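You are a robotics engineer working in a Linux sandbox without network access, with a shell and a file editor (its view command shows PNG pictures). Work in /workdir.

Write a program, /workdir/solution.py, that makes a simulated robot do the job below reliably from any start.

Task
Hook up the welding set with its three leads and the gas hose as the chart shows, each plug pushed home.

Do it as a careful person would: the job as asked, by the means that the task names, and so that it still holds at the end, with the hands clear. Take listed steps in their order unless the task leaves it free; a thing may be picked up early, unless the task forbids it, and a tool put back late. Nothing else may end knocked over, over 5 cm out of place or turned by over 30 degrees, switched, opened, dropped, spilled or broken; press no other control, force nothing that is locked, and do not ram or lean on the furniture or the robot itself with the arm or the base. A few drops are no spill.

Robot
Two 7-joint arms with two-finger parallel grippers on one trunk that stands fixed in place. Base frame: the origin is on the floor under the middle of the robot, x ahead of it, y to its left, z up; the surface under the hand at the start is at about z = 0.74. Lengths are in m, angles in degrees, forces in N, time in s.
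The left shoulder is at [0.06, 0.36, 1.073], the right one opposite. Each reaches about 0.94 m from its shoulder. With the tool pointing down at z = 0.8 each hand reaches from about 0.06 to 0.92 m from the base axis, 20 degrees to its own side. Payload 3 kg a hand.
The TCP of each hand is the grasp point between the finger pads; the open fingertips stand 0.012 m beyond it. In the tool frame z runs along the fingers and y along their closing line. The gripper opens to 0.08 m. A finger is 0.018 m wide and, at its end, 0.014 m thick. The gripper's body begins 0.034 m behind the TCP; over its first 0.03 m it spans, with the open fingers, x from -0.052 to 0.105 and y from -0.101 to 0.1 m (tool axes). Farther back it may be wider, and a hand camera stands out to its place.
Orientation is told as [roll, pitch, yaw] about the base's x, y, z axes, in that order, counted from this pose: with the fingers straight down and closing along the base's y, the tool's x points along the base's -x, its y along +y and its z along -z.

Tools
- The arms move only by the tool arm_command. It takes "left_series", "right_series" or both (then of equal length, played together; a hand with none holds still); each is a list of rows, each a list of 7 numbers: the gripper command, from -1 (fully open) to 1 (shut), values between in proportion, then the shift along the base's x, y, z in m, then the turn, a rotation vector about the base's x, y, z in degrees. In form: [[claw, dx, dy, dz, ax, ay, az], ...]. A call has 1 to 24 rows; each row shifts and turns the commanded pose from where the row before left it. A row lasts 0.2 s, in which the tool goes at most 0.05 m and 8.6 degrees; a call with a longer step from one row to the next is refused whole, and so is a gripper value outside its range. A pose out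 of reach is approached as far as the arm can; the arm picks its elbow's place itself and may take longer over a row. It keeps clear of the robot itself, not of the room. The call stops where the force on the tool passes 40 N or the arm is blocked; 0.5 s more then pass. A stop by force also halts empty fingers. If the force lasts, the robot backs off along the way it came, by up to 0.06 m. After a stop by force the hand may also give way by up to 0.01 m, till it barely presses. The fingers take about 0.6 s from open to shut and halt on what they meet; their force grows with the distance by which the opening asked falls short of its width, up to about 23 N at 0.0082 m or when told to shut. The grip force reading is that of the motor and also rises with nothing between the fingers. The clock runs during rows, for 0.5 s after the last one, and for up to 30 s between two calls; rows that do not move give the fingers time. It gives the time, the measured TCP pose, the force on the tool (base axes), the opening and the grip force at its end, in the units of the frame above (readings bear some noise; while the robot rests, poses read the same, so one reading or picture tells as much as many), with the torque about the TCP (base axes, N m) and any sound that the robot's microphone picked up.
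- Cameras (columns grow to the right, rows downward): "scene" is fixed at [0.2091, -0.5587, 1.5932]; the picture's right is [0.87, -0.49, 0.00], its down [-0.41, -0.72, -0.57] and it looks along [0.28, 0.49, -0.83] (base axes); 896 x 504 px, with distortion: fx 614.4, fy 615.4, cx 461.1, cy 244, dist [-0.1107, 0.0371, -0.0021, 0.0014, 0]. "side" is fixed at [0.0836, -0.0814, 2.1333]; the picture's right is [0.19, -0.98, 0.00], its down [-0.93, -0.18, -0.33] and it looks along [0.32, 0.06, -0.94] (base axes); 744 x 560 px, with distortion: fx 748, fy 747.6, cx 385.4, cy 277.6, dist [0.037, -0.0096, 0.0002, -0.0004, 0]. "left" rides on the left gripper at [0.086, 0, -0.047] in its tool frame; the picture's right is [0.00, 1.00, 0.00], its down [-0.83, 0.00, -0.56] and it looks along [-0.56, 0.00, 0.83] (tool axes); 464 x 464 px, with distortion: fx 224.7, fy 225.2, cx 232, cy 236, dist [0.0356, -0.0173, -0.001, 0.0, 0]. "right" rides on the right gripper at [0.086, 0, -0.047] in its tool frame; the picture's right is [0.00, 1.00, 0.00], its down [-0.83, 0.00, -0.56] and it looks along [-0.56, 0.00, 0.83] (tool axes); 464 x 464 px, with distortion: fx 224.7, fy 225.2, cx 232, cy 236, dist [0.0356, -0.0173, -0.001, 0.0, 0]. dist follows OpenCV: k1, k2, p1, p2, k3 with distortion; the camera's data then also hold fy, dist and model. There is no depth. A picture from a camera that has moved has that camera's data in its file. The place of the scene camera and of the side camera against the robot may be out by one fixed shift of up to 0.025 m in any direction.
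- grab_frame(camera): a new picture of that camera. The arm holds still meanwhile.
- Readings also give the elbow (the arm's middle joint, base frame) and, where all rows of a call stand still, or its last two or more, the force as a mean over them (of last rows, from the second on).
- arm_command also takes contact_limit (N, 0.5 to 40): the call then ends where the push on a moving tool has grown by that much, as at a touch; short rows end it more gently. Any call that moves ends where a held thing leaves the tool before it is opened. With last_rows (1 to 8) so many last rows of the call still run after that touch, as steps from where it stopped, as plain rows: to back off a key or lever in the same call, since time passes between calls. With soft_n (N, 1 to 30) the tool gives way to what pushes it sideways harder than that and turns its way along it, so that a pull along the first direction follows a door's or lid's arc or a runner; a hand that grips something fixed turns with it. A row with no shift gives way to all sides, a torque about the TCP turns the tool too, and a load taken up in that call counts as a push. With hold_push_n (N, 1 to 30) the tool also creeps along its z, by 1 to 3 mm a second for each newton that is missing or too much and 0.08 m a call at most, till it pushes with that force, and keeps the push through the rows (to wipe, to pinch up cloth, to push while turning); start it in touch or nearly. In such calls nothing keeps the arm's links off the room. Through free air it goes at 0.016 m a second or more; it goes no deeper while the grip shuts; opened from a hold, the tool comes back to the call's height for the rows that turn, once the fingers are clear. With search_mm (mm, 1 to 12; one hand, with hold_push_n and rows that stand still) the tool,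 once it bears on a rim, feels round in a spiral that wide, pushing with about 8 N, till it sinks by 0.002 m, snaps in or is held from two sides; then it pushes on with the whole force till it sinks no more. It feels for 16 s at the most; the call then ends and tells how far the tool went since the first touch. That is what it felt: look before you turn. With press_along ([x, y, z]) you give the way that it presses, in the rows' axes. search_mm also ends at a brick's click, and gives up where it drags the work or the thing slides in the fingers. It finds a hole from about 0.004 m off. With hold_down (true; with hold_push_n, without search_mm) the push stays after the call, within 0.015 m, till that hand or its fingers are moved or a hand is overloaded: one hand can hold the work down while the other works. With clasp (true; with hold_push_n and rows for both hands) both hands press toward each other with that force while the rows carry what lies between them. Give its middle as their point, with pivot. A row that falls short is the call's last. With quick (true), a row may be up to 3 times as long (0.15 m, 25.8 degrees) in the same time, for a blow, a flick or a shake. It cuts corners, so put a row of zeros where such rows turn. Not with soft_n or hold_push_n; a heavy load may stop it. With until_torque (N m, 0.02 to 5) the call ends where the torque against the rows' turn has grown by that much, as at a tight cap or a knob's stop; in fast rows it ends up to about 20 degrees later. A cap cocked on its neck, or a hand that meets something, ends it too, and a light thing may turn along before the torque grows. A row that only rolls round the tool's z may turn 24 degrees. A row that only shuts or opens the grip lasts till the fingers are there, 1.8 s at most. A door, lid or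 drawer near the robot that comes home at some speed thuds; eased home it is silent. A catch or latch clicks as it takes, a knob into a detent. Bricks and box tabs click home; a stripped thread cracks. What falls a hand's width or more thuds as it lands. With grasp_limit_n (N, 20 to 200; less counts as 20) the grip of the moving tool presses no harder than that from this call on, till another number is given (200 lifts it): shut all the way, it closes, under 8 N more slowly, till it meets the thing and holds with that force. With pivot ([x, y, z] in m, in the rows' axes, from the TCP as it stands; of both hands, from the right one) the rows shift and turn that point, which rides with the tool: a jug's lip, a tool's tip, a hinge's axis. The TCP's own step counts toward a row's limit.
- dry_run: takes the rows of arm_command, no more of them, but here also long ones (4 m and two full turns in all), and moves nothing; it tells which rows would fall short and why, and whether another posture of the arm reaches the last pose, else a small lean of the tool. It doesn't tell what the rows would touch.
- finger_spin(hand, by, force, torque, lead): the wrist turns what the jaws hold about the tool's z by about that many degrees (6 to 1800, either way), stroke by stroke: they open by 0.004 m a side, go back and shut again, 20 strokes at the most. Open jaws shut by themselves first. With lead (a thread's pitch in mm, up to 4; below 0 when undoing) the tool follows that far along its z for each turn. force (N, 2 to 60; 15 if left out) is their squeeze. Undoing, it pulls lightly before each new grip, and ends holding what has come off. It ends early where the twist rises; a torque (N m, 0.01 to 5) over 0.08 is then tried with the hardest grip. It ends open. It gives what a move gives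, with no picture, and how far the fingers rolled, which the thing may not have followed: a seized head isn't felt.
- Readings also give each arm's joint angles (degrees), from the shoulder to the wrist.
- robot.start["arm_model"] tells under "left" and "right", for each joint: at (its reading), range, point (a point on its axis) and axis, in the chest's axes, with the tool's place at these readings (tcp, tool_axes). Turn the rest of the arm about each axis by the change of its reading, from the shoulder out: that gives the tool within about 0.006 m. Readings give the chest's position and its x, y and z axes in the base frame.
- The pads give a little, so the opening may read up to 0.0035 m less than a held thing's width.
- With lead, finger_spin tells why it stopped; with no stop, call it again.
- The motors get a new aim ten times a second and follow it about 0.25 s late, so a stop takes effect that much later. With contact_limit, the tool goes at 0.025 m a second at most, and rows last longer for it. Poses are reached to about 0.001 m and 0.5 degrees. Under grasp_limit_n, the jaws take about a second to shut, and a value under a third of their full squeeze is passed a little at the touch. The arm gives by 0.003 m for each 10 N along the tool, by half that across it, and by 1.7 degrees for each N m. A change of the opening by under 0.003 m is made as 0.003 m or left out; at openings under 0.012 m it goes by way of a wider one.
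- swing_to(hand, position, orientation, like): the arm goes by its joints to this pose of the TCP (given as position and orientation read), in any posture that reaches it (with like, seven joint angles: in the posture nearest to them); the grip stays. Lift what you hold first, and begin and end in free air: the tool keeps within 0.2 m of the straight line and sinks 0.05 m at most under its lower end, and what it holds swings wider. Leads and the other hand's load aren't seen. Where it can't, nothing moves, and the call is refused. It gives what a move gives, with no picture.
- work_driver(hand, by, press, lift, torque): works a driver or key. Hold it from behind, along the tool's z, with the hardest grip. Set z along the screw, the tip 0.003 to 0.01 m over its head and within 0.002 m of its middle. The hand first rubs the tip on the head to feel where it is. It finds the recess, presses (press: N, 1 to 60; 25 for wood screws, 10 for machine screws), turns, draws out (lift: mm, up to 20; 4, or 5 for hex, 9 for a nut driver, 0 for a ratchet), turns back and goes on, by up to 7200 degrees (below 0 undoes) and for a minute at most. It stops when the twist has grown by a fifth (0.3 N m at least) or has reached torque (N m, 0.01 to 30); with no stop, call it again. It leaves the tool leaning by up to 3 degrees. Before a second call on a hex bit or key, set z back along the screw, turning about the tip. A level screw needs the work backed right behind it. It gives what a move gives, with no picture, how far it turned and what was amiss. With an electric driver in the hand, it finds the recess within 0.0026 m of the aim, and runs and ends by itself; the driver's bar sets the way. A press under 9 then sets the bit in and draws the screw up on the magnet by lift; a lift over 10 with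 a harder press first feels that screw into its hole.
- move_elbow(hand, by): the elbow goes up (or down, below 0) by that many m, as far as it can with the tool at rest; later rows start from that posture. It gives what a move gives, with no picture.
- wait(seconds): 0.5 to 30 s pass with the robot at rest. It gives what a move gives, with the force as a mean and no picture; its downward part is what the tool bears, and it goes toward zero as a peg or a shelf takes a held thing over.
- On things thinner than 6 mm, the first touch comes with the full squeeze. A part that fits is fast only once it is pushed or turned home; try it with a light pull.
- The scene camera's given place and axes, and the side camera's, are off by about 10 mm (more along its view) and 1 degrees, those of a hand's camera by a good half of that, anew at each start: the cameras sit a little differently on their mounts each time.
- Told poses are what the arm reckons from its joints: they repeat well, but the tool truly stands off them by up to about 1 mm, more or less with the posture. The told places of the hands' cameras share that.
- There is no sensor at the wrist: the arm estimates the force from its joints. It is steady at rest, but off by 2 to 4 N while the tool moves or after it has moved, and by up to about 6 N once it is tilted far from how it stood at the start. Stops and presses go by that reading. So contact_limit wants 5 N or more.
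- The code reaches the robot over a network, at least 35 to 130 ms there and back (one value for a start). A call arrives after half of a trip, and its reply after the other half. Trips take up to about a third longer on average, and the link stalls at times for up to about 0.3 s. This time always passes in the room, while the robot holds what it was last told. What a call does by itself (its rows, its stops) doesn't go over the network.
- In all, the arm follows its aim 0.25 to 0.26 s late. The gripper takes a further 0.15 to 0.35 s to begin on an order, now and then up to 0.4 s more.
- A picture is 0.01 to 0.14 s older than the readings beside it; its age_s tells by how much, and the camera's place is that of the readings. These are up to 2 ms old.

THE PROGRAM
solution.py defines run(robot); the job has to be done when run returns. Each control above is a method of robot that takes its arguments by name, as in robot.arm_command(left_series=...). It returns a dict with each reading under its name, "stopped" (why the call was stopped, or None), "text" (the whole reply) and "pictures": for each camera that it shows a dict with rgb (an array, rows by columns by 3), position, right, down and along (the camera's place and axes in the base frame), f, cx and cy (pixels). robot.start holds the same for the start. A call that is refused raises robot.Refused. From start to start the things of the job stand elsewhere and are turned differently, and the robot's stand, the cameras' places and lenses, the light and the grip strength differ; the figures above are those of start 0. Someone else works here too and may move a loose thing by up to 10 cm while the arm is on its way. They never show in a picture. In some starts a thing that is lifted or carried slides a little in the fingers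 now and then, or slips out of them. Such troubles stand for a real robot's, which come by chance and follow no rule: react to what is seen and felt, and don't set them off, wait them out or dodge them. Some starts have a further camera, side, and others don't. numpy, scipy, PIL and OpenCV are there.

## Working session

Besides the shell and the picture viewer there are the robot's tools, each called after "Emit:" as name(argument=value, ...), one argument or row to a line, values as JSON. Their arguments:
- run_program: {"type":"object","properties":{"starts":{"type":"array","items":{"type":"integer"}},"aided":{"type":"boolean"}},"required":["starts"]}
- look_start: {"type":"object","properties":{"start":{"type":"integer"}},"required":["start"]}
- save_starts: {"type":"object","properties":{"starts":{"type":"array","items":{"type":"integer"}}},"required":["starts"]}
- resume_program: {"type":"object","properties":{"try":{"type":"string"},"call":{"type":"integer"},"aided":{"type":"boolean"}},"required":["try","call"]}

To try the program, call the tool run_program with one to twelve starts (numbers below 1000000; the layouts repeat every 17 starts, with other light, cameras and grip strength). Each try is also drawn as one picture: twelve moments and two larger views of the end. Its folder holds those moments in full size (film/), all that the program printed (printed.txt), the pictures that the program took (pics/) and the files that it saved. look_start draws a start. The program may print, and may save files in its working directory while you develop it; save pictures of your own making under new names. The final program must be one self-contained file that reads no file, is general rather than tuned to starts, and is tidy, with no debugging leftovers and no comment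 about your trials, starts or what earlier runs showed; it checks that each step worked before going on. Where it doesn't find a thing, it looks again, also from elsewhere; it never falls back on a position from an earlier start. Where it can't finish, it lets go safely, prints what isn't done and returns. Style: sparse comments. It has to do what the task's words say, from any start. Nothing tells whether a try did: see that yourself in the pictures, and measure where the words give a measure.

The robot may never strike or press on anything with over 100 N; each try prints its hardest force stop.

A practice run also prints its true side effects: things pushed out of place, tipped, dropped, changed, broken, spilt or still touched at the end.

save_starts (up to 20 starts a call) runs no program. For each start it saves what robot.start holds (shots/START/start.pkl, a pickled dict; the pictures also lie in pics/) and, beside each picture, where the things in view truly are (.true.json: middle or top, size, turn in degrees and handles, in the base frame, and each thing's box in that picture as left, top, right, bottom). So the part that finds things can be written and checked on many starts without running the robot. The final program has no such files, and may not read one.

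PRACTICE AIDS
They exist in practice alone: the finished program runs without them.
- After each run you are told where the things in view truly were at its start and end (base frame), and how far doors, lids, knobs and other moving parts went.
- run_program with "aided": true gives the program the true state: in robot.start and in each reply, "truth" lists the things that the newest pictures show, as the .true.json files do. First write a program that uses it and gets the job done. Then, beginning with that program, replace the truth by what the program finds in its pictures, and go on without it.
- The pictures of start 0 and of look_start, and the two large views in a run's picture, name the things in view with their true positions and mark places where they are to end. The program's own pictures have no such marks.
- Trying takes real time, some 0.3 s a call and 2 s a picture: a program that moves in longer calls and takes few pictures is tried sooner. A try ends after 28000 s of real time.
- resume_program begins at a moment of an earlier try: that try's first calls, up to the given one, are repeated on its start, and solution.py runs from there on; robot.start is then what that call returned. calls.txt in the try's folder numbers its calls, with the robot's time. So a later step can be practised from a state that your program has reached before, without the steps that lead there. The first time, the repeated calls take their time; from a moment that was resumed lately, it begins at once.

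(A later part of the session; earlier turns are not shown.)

View /workdir/runs/044_start207/film.png

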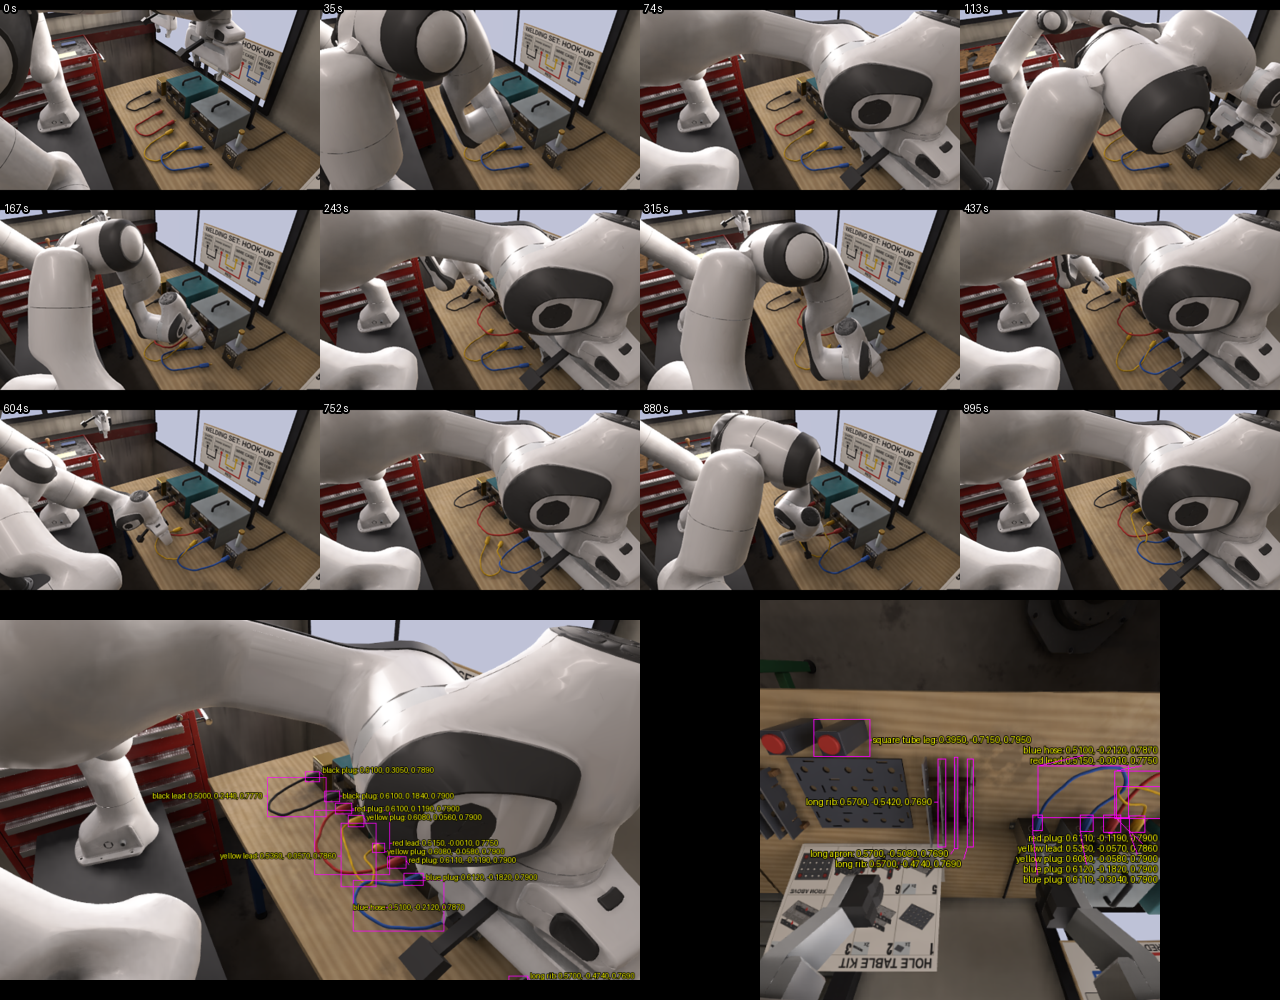

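Emit:
run_program(
  starts=[212,213,214,215,216,220,224,226,235,237,240,241],
)

```text
start 212: the program ran to its end; ended at 766 s after 422 calls; force stops 0; side effects: none; picture: runs/045_start212/film.png
truly, at the start (base frame, m): black lead middle [0.4, 0.185, 0.746]; black plug middle [0.522, 0.195, 0.75], turned -111.0 degrees; black plug middle [0.485, 0.098, 0.75], turned -111.0 degrees; red lead middle [0.477, 0.047, 0.756]; red plug middle [0.572, 0.117, 0.751], turned -79.0 degrees; red plug middle [0.595, 0.015, 0.753], turned -77.0 degrees; yellow lead middle [0.464, -0.129, 0.745]; yellow plug middle [0.556, -0.053, 0.75], turned -74.0 degrees; yellow plug middle [0.585, -0.153, 0.75], turned -74.0 degrees; blue hose middle [0.41, -0.27, 0.745]; blue plug middle [0.499, -0.186, 0.748], turned -72.0 degrees; blue plug middle [0.532, -0.284, 0.748], turned -71.0 degrees
truly, at the end (base frame, m): black lead middle [0.551, 0.245, 0.777]; black plug middle [0.66, 0.305, 0.789], turned -90.0 degrees; black plug middle [0.661, 0.184, 0.79], turned -91.0 degrees; red lead middle [0.564, 0.002, 0.792]; red plug middle [0.66, 0.119, 0.79], turned -87.0 degrees; red plug middle [0.66, -0.119, 0.79], turned -93.0 degrees; yellow lead middle [0.55, 0.003, 0.787]; yellow plug middle [0.659, 0.057, 0.79], turned -91.0 degrees; yellow plug middle [0.659, -0.057, 0.79], turned -90.0 degrees; blue hose middle [0.551, -0.243, 0.776]; blue plug middle [0.661, -0.183, 0.789], turned -91.0 degrees; blue plug middle [0.661, -0.305, 0.79], turned -90.0 degrees; job card middle [0.21, 0.72, 0.96], turned 0.0 degrees; square tube leg middle [0.445, -0.715, 0.795], turned -90.0 degrees; long apron middle [0.62, -0.508, 0.769], turned 0.0 degrees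; long rib middle [0.62, -0.474, 0.769], turned 0.0 degrees
All plugs are home.

start 213: the program ran to its end; ended at 790 s after 428 calls; force stops 0; side effects: none; picture: runs/045_start213/film.png
truly, at the start (base frame, m): black lead middle [0.563, 0.201, 0.752]; black plug middle [0.641, 0.297, 0.75], turned -67.0 degrees; black plug middle [0.681, 0.201, 0.75], turned -67.0 degrees; red lead middle [0.498, 0.101, 0.746]; red plug middle [0.597, 0.173, 0.75], turned -79.0 degrees; red plug middle [0.617, 0.071, 0.75], turned -79.0 degrees; yellow lead middle [0.482, -0.05, 0.745]; yellow plug middle [0.588, 0.009, 0.75], turned -86.0 degrees; yellow plug middle [0.594, -0.095, 0.75], turned -86.0 degrees; blue hose middle [0.502, -0.268, 0.745]; blue plug middle [0.619, -0.228, 0.748], turned -96.0 degrees; blue plug middle [0.608, -0.332, 0.748], turned -96.0 degrees
truly, at the end (base frame, m): black lead middle [0.602, 0.188, 0.783]; black plug middle [0.709, 0.255, 0.789], turned -90.0 degrees; black plug middle [0.711, 0.133, 0.789], turned -89.0 degrees; red lead middle [0.615, -0.051, 0.779]; red plug middle [0.71, 0.069, 0.79], turned -88.0 degrees; red plug middle [0.711, -0.169, 0.79], turned -92.0 degrees; yellow lead middle [0.601, -0.052, 0.776]; yellow plug middle [0.709, 0.007, 0.789], turned -90.0 degrees; yellow plug middle [0.708, -0.107, 0.79], turned -90.0 degrees; blue hose middle [0.601, -0.293, 0.778]; blue plug middle [0.711, -0.233, 0.79], turned -91.0 degrees; blue plug middle [0.711, -0.355, 0.79], turned -90.0 degrees; job card middle [0.26, 0.67, 0.96], turned 0.0 degrees; square tube leg middle [0.495, -0.765, 0.795], turned -90.0 degrees
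All plugs are home.

start 214: the program ran to its end; ended at 679 s after 408 calls; force stops 0; side effects: none; picture: runs/045_start214/film.png
truly, at the start (base frame, m): black lead middle [0.38, 0.404, 0.746]; black plug middle [0.5, 0.43, 0.75], turned -103.0 degrees; black plug middle [0.476, 0.329, 0.75], turned -103.0 degrees; red lead middle [0.391, 0.221, 0.746]; red plug middle [0.512, 0.236, 0.75], turned -108.0 degrees; red plug middle [0.48, 0.137, 0.75], turned -108.0 degrees; yellow lead middle [0.394, 0.056, 0.745]; yellow plug middle [0.515, 0.061, 0.75], turned -114.0 degrees; yellow plug middle [0.474, -0.035, 0.75], turned -113.0 degrees; blue hose middle [0.327, -0.193, 0.745]; blue plug middle [0.42, -0.113, 0.748], turned -74.0 degrees; blue plug middle [0.449, -0.213, 0.748], turned -74.0 degrees
truly, at the end (base frame, m): black lead middle [0.451, 0.343, 0.777]; black plug middle [0.561, 0.405, 0.789], turned -90.0 degrees; black plug middle [0.561, 0.283, 0.79], turned -89.0 degrees; red lead middle [0.464, 0.099, 0.78]; red plug middle [0.56, 0.219, 0.79], turned -88.0 degrees; red plug middle [0.561, -0.019, 0.79], turned -92.0 degrees; yellow lead middle [0.45, 0.099, 0.778]; yellow plug middle [0.558, 0.157, 0.791], turned -89.0 degrees; yellow plug middle [0.558, 0.043, 0.79], turned -91.0 degrees; blue hose middle [0.451, -0.143, 0.776]; blue plug middle [0.562, -0.083, 0.79], turned -90.0 degrees; blue plug middle [0.561, -0.205, 0.789], turned -90.0 degrees; square tube leg middle [0.345, -0.615, 0.795], turned -90.0 degrees; long apron middle [0.52, -0.476, 0.769], turned 0.0 degrees; long rib middle [0.52, -0.442, 0.769], turned 0.0 degrees; long apron middle [0.52, -0.408, 0.769], turned 0.0 degrees
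All plugs are home.

start 215: the program ran to its end; ended at 862 s after 530 calls; force stops 0; side effects: none; picture: runs/045_start215/film.png
truly, at the start (base frame, m): black lead middle [0.365, 0.261, 0.746]; black plug middle [0.465, 0.323, 0.75], turned -86.0 degrees; black plug middle [0.485, 0.224, 0.75], turned -84.0 degrees; red lead middle [0.324, 0.116, 0.746]; red plug middle [0.45, 0.127, 0.75], turned -109.0 degrees; red plug middle [0.407, 0.034, 0.75], turned -106.0 degrees; yellow lead middle [0.344, -0.087, 0.745]; yellow plug middle [0.463, -0.061, 0.75], turned -103.0 degrees; yellow plug middle [0.439, -0.162, 0.75], turned -103.0 degrees; blue hose middle [0.292, -0.307, 0.745]; blue plug middle [0.381, -0.222, 0.748], turned -71.0 degrees; blue plug middle [0.415, -0.32, 0.748], turned -71.0 degrees
truly, at the end (base frame, m): black lead middle [0.401, 0.195, 0.777]; black plug middle [0.51, 0.255, 0.789], turned -90.0 degrees; black plug middle [0.51, 0.134, 0.79], turned -91.0 degrees; red lead middle [0.414, -0.051, 0.78]; red plug middle [0.51, 0.069, 0.79], turned -88.0 degrees; red plug middle [0.511, -0.169, 0.79], turned -92.0 degrees; yellow lead middle [0.402, -0.058, 0.772]; yellow plug middle [0.509, 0.007, 0.789], turned -89.0 degrees; yellow plug middle [0.509, -0.106, 0.79], turned -92.0 degrees; blue hose middle [0.401, -0.293, 0.776]; blue plug middle [0.511, -0.233, 0.79], turned -90.0 degrees; blue plug middle [0.512, -0.355, 0.79], turned -91.0 degrees; long rib middle [0.47, -0.524, 0.769], turned 0.0 degrees; long apron middle [0.47, -0.558, 0.769], turned 0.0 degrees; long rib middle [0.47, -0.592, 0.769], turned 0.0 degrees; long apron middle [0.47, -0.626, 0.769], turned 0.0 degrees
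All plugs are home.

start 216: the program ran to its end; ended at 977 s after 502 calls; force stops 0; side effects: none; picture: runs/045_start216/film.png
truly, at the start (base frame, m): black lead middle [0.29, 0.238, 0.749]; black plug middle [0.403, 0.282, 0.751], turned -94.0 degrees; black plug middle [0.399, 0.186, 0.75], turned -91.0 degrees; red lead middle [0.375, 0.271, 0.746]; red plug middle [0.467, 0.351, 0.75], turned -74.0 degrees; red plug middle [0.495, 0.251, 0.75], turned -74.0 degrees; yellow lead middle [0.332, 0.118, 0.745]; yellow plug middle [0.452, 0.135, 0.75], turned -107.0 degrees; yellow plug middle [0.421, 0.036, 0.75], turned -107.0 degrees; blue hose middle [0.345, -0.253, 0.745]; blue plug middle [0.418, -0.154, 0.748], turned -61.0 degrees; blue plug middle [0.468, -0.245, 0.748], turned -61.0 degrees
truly, at the end (base frame, m): black lead middle [0.4, 0.345, 0.778]; black plug middle [0.51, 0.405, 0.79], turned -90.0 degrees; black plug middle [0.51, 0.283, 0.79], turned -90.0 degrees; red lead middle [0.414, 0.099, 0.781]; red plug middle [0.51, 0.219, 0.79], turned -88.0 degrees; red plug middle [0.511, -0.019, 0.79], turned -92.0 degrees; yellow lead middle [0.402, 0.091, 0.773]; yellow plug middle [0.509, 0.156, 0.79], turned -88.0 degrees; yellow plug middle [0.509, 0.043, 0.79], turned -91.0 degrees; blue hose middle [0.4, -0.144, 0.776]; blue plug middle [0.511, -0.083, 0.79], turned -90.0 degrees; blue plug middle [0.511, -0.205, 0.79], turned -90.0 degrees; square tube leg middle [0.295, -0.615, 0.795], turned -90.0 degrees; long apron middle [0.47, -0.476, 0.769], turned 0.0 degrees; long rib middle [0.47, -0.442, 0.769], turned 0.0 degrees; long apron middle [0.47, -0.408, 0.769], turned 0.0 degrees
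All plugs are home.

start 220: the program ran to its end; ended at 905 s after 500 calls; force stops 0; side effects: none; picture: runs/045_start220/film.png
truly, at the start (base frame, m): black lead middle [0.516, 0.192, 0.746]; black plug middle [0.624, 0.25, 0.75], turned -87.0 degrees; black plug middle [0.63, 0.146, 0.75], turned -87.0 degrees; red lead middle [0.535, 0.02, 0.746]; red plug middle [0.647, 0.071, 0.75], turned -91.0 degrees; red plug middle [0.645, -0.034, 0.75], turned -91.0 degrees; yellow lead middle [0.509, -0.172, 0.746]; yellow plug middle [0.616, -0.114, 0.75], turned -88.0 degrees; yellow plug middle [0.62, -0.221, 0.751], turned -87.0 degrees; blue hose middle [0.51, -0.271, 0.747]; blue plug middle [0.634, -0.279, 0.748], turned -118.0 degrees; blue plug middle [0.583, -0.369, 0.748], turned -118.0 degrees
truly, at the end (base frame, m): black lead middle [0.551, 0.194, 0.777]; black plug middle [0.661, 0.255, 0.789], turned -90.0 degrees; black plug middle [0.661, 0.134, 0.79], turned -91.0 degrees; red lead middle [0.564, -0.05, 0.78]; red plug middle [0.661, 0.069, 0.79], turned -88.0 degrees; red plug middle [0.66, -0.169, 0.79], turned -92.0 degrees; yellow lead middle [0.551, -0.048, 0.778]; yellow plug middle [0.659, 0.008, 0.79], turned -91.0 degrees; yellow plug middle [0.659, -0.106, 0.791], turned -91.0 degrees; blue hose middle [0.551, -0.294, 0.778]; blue plug middle [0.662, -0.233, 0.79], turned -90.0 degrees; blue plug middle [0.661, -0.355, 0.79], turned -90.0 degrees; job card middle [0.21, 0.67, 0.96], turned 0.0 degrees; long rib middle [0.62, -0.524, 0.769], turned 0.0 degrees; square tube leg middle [0.445, -0.765, 0.795], turned -90.0 degrees; long apron middle [0.62, -0.558, 0.769], turned 0.0 degrees
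All plugs are home.

start 224: the program ran to its end; ended at 955 s after 538 calls; force stops 0; side effects: none; picture: runs/045_start224/film.png
truly, at the start (base frame, m): black lead middle [0.461, 0.273, 0.746]; black plug middle [0.565, 0.339, 0.75], turned -83.0 degrees; black plug middle [0.578, 0.236, 0.75], turned -83.0 degrees; red lead middle [0.432, 0.065, 0.746]; red plug middle [0.535, 0.132, 0.75], turned -82.0 degrees; red plug middle [0.548, 0.029, 0.75], turned -82.0 degrees; yellow lead middle [0.405, -0.092, 0.745]; yellow plug middle [0.506, -0.024, 0.75], turned -82.0 degrees; yellow plug middle [0.521, -0.128, 0.75], turned -81.0 degrees; blue hose middle [0.451, -0.181, 0.747]; blue plug middle [0.572, -0.179, 0.748], turned -114.0 degrees; blue plug middle [0.538, -0.267, 0.748], turned -110.0 degrees; long rib middle [0.57, -0.474, 0.769], turned 0.0 degrees
truly, at the end (base frame, m): black lead middle [0.501, 0.243, 0.776]; black plug middle [0.61, 0.305, 0.789], turned -90.0 degrees; black plug middle [0.611, 0.183, 0.789], turned -90.0 degrees; red lead middle [0.516, -0.001, 0.775]; red plug middle [0.611, 0.119, 0.79], turned -88.0 degrees; red plug middle [0.611, -0.119, 0.79], turned -92.0 degrees; yellow lead middle [0.537, -0.057, 0.786]; yellow plug middle [0.609, 0.056, 0.79], turned -88.0 degrees; yellow plug middle [0.609, -0.058, 0.79], turned -87.0 degrees; blue hose middle [0.51, -0.212, 0.788]; blue plug middle [0.611, -0.182, 0.79], turned -92.0 degrees; blue plug middle [0.611, -0.304, 0.79], turned -91.0 degrees; job card middle [0.16, 0.72, 0.96], turned 0.0 degrees; square tube leg middle [0.395, -0.715, 0.795], turned -90.0 degrees; long apron middle [0.57, -0.508, 0.769], turned 0.0 degrees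; long rib middle [0.57, -0.474, 0.769], turned 0.0 degrees
All plugs are home.

start 226: the program ran to its end; ended at 913 s after 487 calls; force stops 0; side effects: none; picture: runs/045_start226/film.png
truly, at the start (base frame, m): black lead middle [0.437, 0.328, 0.746]; black plug middle [0.526, 0.412, 0.75], turned -72.0 degrees; black plug middle [0.559, 0.313, 0.75], turned -72.0 degrees; red lead middle [0.449, 0.166, 0.748]; red plug middle [0.544, 0.242, 0.75], turned -77.0 degrees; red plug middle [0.569, 0.142, 0.751], turned -77.0 degrees; yellow lead middle [0.471, 0.094, 0.745]; yellow plug middle [0.592, 0.085, 0.75], turned -119.0 degrees; yellow plug middle [0.54, -0.005, 0.75], turned -120.0 degrees; blue hose middle [0.427, -0.14, 0.745]; blue plug middle [0.544, -0.102, 0.748], turned -96.0 degrees; blue plug middle [0.532, -0.205, 0.748], turned -96.0 degrees
truly, at the end (base frame, m): black lead middle [0.55, 0.343, 0.776]; black plug middle [0.659, 0.405, 0.789], turned -89.0 degrees; black plug middle [0.66, 0.283, 0.789], turned -89.0 degrees; red lead middle [0.565, 0.1, 0.78]; red plug middle [0.66, 0.219, 0.79], turned -88.0 degrees; red plug middle [0.661, -0.019, 0.79], turned -92.0 degrees; yellow lead middle [0.55, 0.1, 0.778]; yellow plug middle [0.659, 0.158, 0.79], turned -92.0 degrees; yellow plug middle [0.658, 0.044, 0.79], turned -91.0 degrees; blue hose middle [0.552, -0.144, 0.776]; blue plug middle [0.662, -0.083, 0.79], turned -90.0 degrees; blue plug middle [0.662, -0.205, 0.79], turned -89.0 degrees; square tube leg middle [0.445, -0.615, 0.795], turned -90.0 degrees; square tube leg middle [0.445, -0.705, 0.795], turned -90.0 degrees; job card middle [0.21, 0.82, 0.96], turned 0.0 degrees; long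 apron middle [0.62, -0.476, 0.769], turned 0.0 degrees
All plugs are home.

start 235: the program ran to its end; ended at 873 s after 466 calls; force stops 0; side effects: none; picture: runs/045_start235/film.png
truly, at the start (base frame, m): black lead middle [0.529, 0.264, 0.746]; black plug middle [0.592, 0.373, 0.75], turned -54.0 degrees; black plug middle [0.649, 0.279, 0.75], turned -56.0 degrees; red lead middle [0.516, 0.121, 0.748]; red plug middle [0.626, 0.167, 0.75], turned -92.0 degrees; red plug middle [0.628, 0.08, 0.75], turned -85.0 degrees; yellow lead middle [0.501, 0.104, 0.745]; yellow plug middle [0.615, 0.147, 0.75], turned -94.0 degrees; yellow plug middle [0.605, 0.044, 0.75], turned -95.0 degrees; blue hose middle [0.364, -0.101, 0.743]; blue plug middle [0.463, -0.029, 0.748], turned -79.0 degrees; blue plug middle [0.484, -0.13, 0.748], turned -79.0 degrees; long rib middle [0.62, -0.424, 0.769], turned 0.0 degrees
truly, at the end (base frame, m): black lead middle [0.551, 0.293, 0.776]; black plug middle [0.66, 0.355, 0.789], turned -90.0 degrees; black plug middle [0.66, 0.233, 0.789], turned -90.0 degrees; red lead middle [0.564, 0.05, 0.78]; red plug middle [0.66, 0.17, 0.79], turned -88.0 degrees; red plug middle [0.66, -0.069, 0.79], turned -92.0 degrees; yellow lead middle [0.552, 0.049, 0.772]; yellow plug middle [0.659, 0.108, 0.789], turned -91.0 degrees; yellow plug middle [0.659, -0.007, 0.79], turned -89.0 degrees; blue hose middle [0.551, -0.193, 0.779]; blue plug middle [0.661, -0.132, 0.79], turned -91.0 degrees; blue plug middle [0.662, -0.255, 0.79], turned -90.0 degrees; square tube leg middle [0.445, -0.665, 0.795], turned -90.0 degrees; square tube leg middle [0.445, -0.755, 0.795], turned -90.0 degrees; long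 rib middle [0.62, -0.492, 0.769], turned 0.0 degrees; long apron middle [0.62, -0.526, 0.769], turned 0.0 degrees
All plugs are home.

start 237: the program ran to its end; ended at 842 s after 462 calls; force stops 0; side effects: none; picture: runs/045_start237/film.png
truly, at the start (base frame, m): black lead middle [0.516, 0.192, 0.746]; black plug middle [0.624, 0.25, 0.75], turned -87.0 degrees; black plug middle [0.63, 0.146, 0.75], turned -87.0 degrees; red lead middle [0.535, 0.02, 0.746]; red plug middle [0.647, 0.071, 0.75], turned -91.0 degrees; red plug middle [0.645, -0.034, 0.75], turned -91.0 degrees; yellow lead middle [0.509, -0.172, 0.746]; yellow plug middle [0.616, -0.114, 0.75], turned -88.0 degrees; yellow plug middle [0.62, -0.221, 0.751], turned -87.0 degrees; blue hose middle [0.51, -0.271, 0.747]; blue plug middle [0.634, -0.279, 0.748], turned -118.0 degrees; blue plug middle [0.583, -0.369, 0.748], turned -118.0 degrees
truly, at the end (base frame, m): black lead middle [0.551, 0.193, 0.778]; black plug middle [0.66, 0.255, 0.789], turned -89.0 degrees; black plug middle [0.661, 0.133, 0.79], turned -89.0 degrees; red lead middle [0.565, -0.05, 0.78]; red plug middle [0.661, 0.069, 0.79], turned -88.0 degrees; red plug middle [0.66, -0.169, 0.79], turned -92.0 degrees; yellow lead middle [0.551, -0.049, 0.779]; yellow plug middle [0.659, 0.007, 0.79], turned -89.0 degrees; yellow plug middle [0.659, -0.106, 0.79], turned -91.0 degrees; blue hose middle [0.551, -0.293, 0.778]; blue plug middle [0.662, -0.233, 0.79], turned -90.0 degrees; blue plug middle [0.662, -0.355, 0.79], turned -90.0 degrees; long rib middle [0.62, -0.524, 0.769], turned 0.0 degrees; square tube leg middle [0.445, -0.765, 0.795], turned -90.0 degrees; long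 apron middle [0.62, -0.558, 0.769], turned 0.0 degrees; long rib middle [0.62, -0.592, 0.769], turned 0.0 degrees
All plugs are home.

start 240: the program ran to its end; ended at 967 s after 559 calls; force stops 1, the hardest at 40 N; side effects: none; picture: runs/045_start240/film.png
truly, at the start (base frame, m): black lead middle [0.306, 0.087, 0.746]; black plug middle [0.413, 0.147, 0.75], turned -86.0 degrees; black plug middle [0.42, 0.043, 0.75], turned -86.0 degrees; red lead middle [0.421, 0.092, 0.765]; red plug middle [0.532, 0.14, 0.75], turned -93.0 degrees; red plug middle [0.526, 0.036, 0.75], turned -93.0 degrees; yellow lead middle [0.385, -0.081, 0.745]; yellow plug middle [0.506, -0.096, 0.75], turned -123.0 degrees; yellow plug middle [0.45, -0.184, 0.75], turned -123.0 degrees; blue hose middle [0.392, -0.29, 0.745]; blue plug middle [0.508, -0.247, 0.748], turned -94.0 degrees; blue plug middle [0.5, -0.35, 0.748], turned -94.0 degrees
truly, at the end (base frame, m): black lead middle [0.451, 0.194, 0.778]; black plug middle [0.561, 0.255, 0.789], turned -90.0 degrees; black plug middle [0.56, 0.133, 0.79], turned -89.0 degrees; red lead middle [0.464, -0.05, 0.792]; red plug middle [0.561, 0.069, 0.79], turned -88.0 degrees; red plug middle [0.56, -0.169, 0.79], turned -93.0 degrees; yellow lead middle [0.449, -0.054, 0.792]; yellow plug middle [0.558, 0.007, 0.791], turned -87.0 degrees; yellow plug middle [0.558, -0.107, 0.79], turned -89.0 degrees; blue hose middle [0.451, -0.294, 0.779]; blue plug middle [0.562, -0.233, 0.79], turned -89.0 degrees; blue plug middle [0.561, -0.355, 0.79], turned -90.0 degrees; long rib middle [0.52, -0.524, 0.769], turned 0.0 degrees; long apron middle [0.52, -0.558, 0.769], turned 0.0 degrees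; long rib middle [0.52, -0.592, 0.769], turned 0.0 degrees; long apron middle [0.52, -0.626, 0.769], turned 0.0 degrees
All plugs are home.

start 241: the program ran to its end; ended at 1087 s after 617 calls; force stops 0; side effects: none; picture: runs/045_start241/film.png
truly, at the start (base frame, m): black lead middle [0.461, 0.273, 0.746]; black plug middle [0.565, 0.339, 0.75], turned -83.0 degrees; black plug middle [0.578, 0.236, 0.75], turned -83.0 degrees; red lead middle [0.432, 0.065, 0.746]; red plug middle [0.535, 0.132, 0.75], turned -82.0 degrees; red plug middle [0.548, 0.029, 0.75], turned -82.0 degrees; yellow lead middle [0.405, -0.092, 0.745]; yellow plug middle [0.506, -0.024, 0.75], turned -82.0 degrees; yellow plug middle [0.521, -0.128, 0.75], turned -81.0 degrees; blue hose middle [0.451, -0.181, 0.747]; blue plug middle [0.572, -0.179, 0.748], turned -114.0 degrees; blue plug middle [0.538, -0.267, 0.748], turned -110.0 degrees
truly, at the end (base frame, m): black lead middle [0.501, 0.244, 0.777]; black plug middle [0.611, 0.305, 0.789], turned -90.0 degrees; black plug middle [0.611, 0.183, 0.79], turned -90.0 degrees; red lead middle [0.516, -0.001, 0.774]; red plug middle [0.611, 0.119, 0.79], turned -88.0 degrees; red plug middle [0.611, -0.119, 0.79], turned -92.0 degrees; yellow lead middle [0.536, -0.056, 0.786]; yellow plug middle [0.609, 0.056, 0.79], turned -88.0 degrees; yellow plug middle [0.608, -0.058, 0.79], turned -87.0 degrees; blue hose middle [0.511, -0.212, 0.787]; blue plug middle [0.612, -0.182, 0.79], turned -92.0 degrees; blue plug middle [0.612, -0.304, 0.79], turned -91.0 degrees; square tube leg middle [0.395, -0.715, 0.795], turned -90.0 degrees; long apron middle [0.57, -0.508, 0.769], turned 0.0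 degrees; long rib middle [0.57, -0.474, 0.769], turned 0.0 degrees; long rib middle [0.57, -0.542, 0.769], turned 0.0 degrees
All plugs are home.
```

```bash
cd /workdir; cmp solution.py runs/045_start240/solution.py && echo "solution.py is the tried file"; grep -c "open(\|#dev\|truth" solution.py; for d in runs/045_*; do echo -n "$(grep -c grab_frame $d/calls.txt) "; done; python3 -c "
from PIL import Image
m=Image.new('RGB',(1280,1200))
for i,s in enumerate((240,224,241)):
    a=Image.open('runs/045_start%d/film.png'%s); m.paste(a.crop((0,600,1280,1000)),(0,400*i))
m.save('v/a.png')"
```

```text
solution.py is the tried file
0
133 143 143 166 166 154 177 164 155 155 191 212 
```

View /workdir/v/a.png

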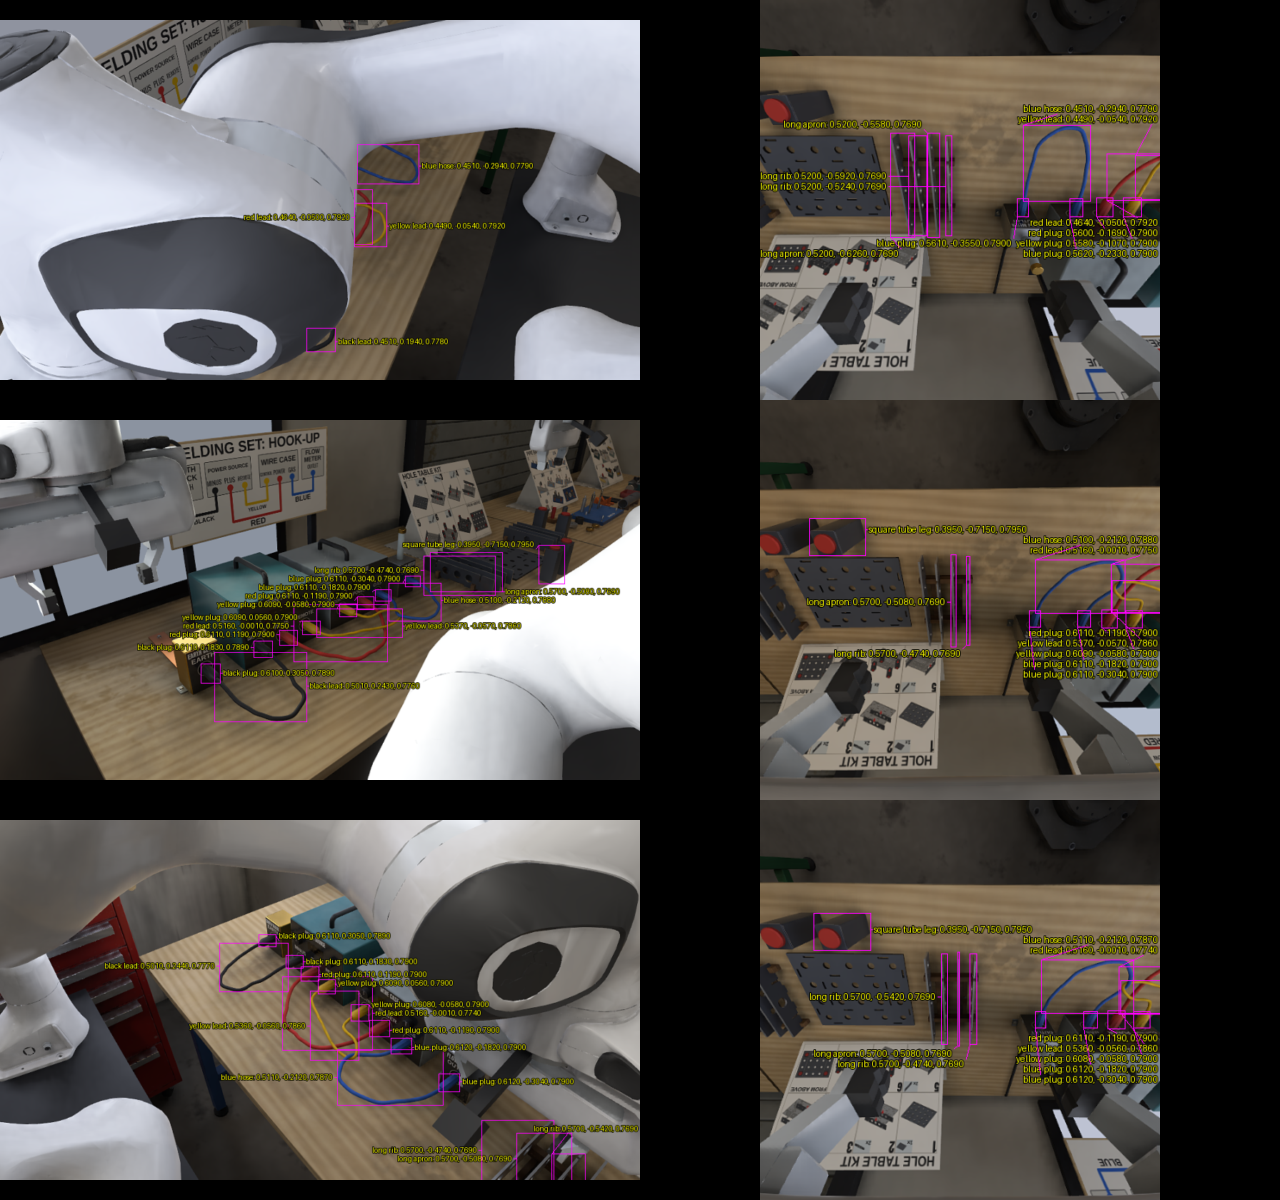

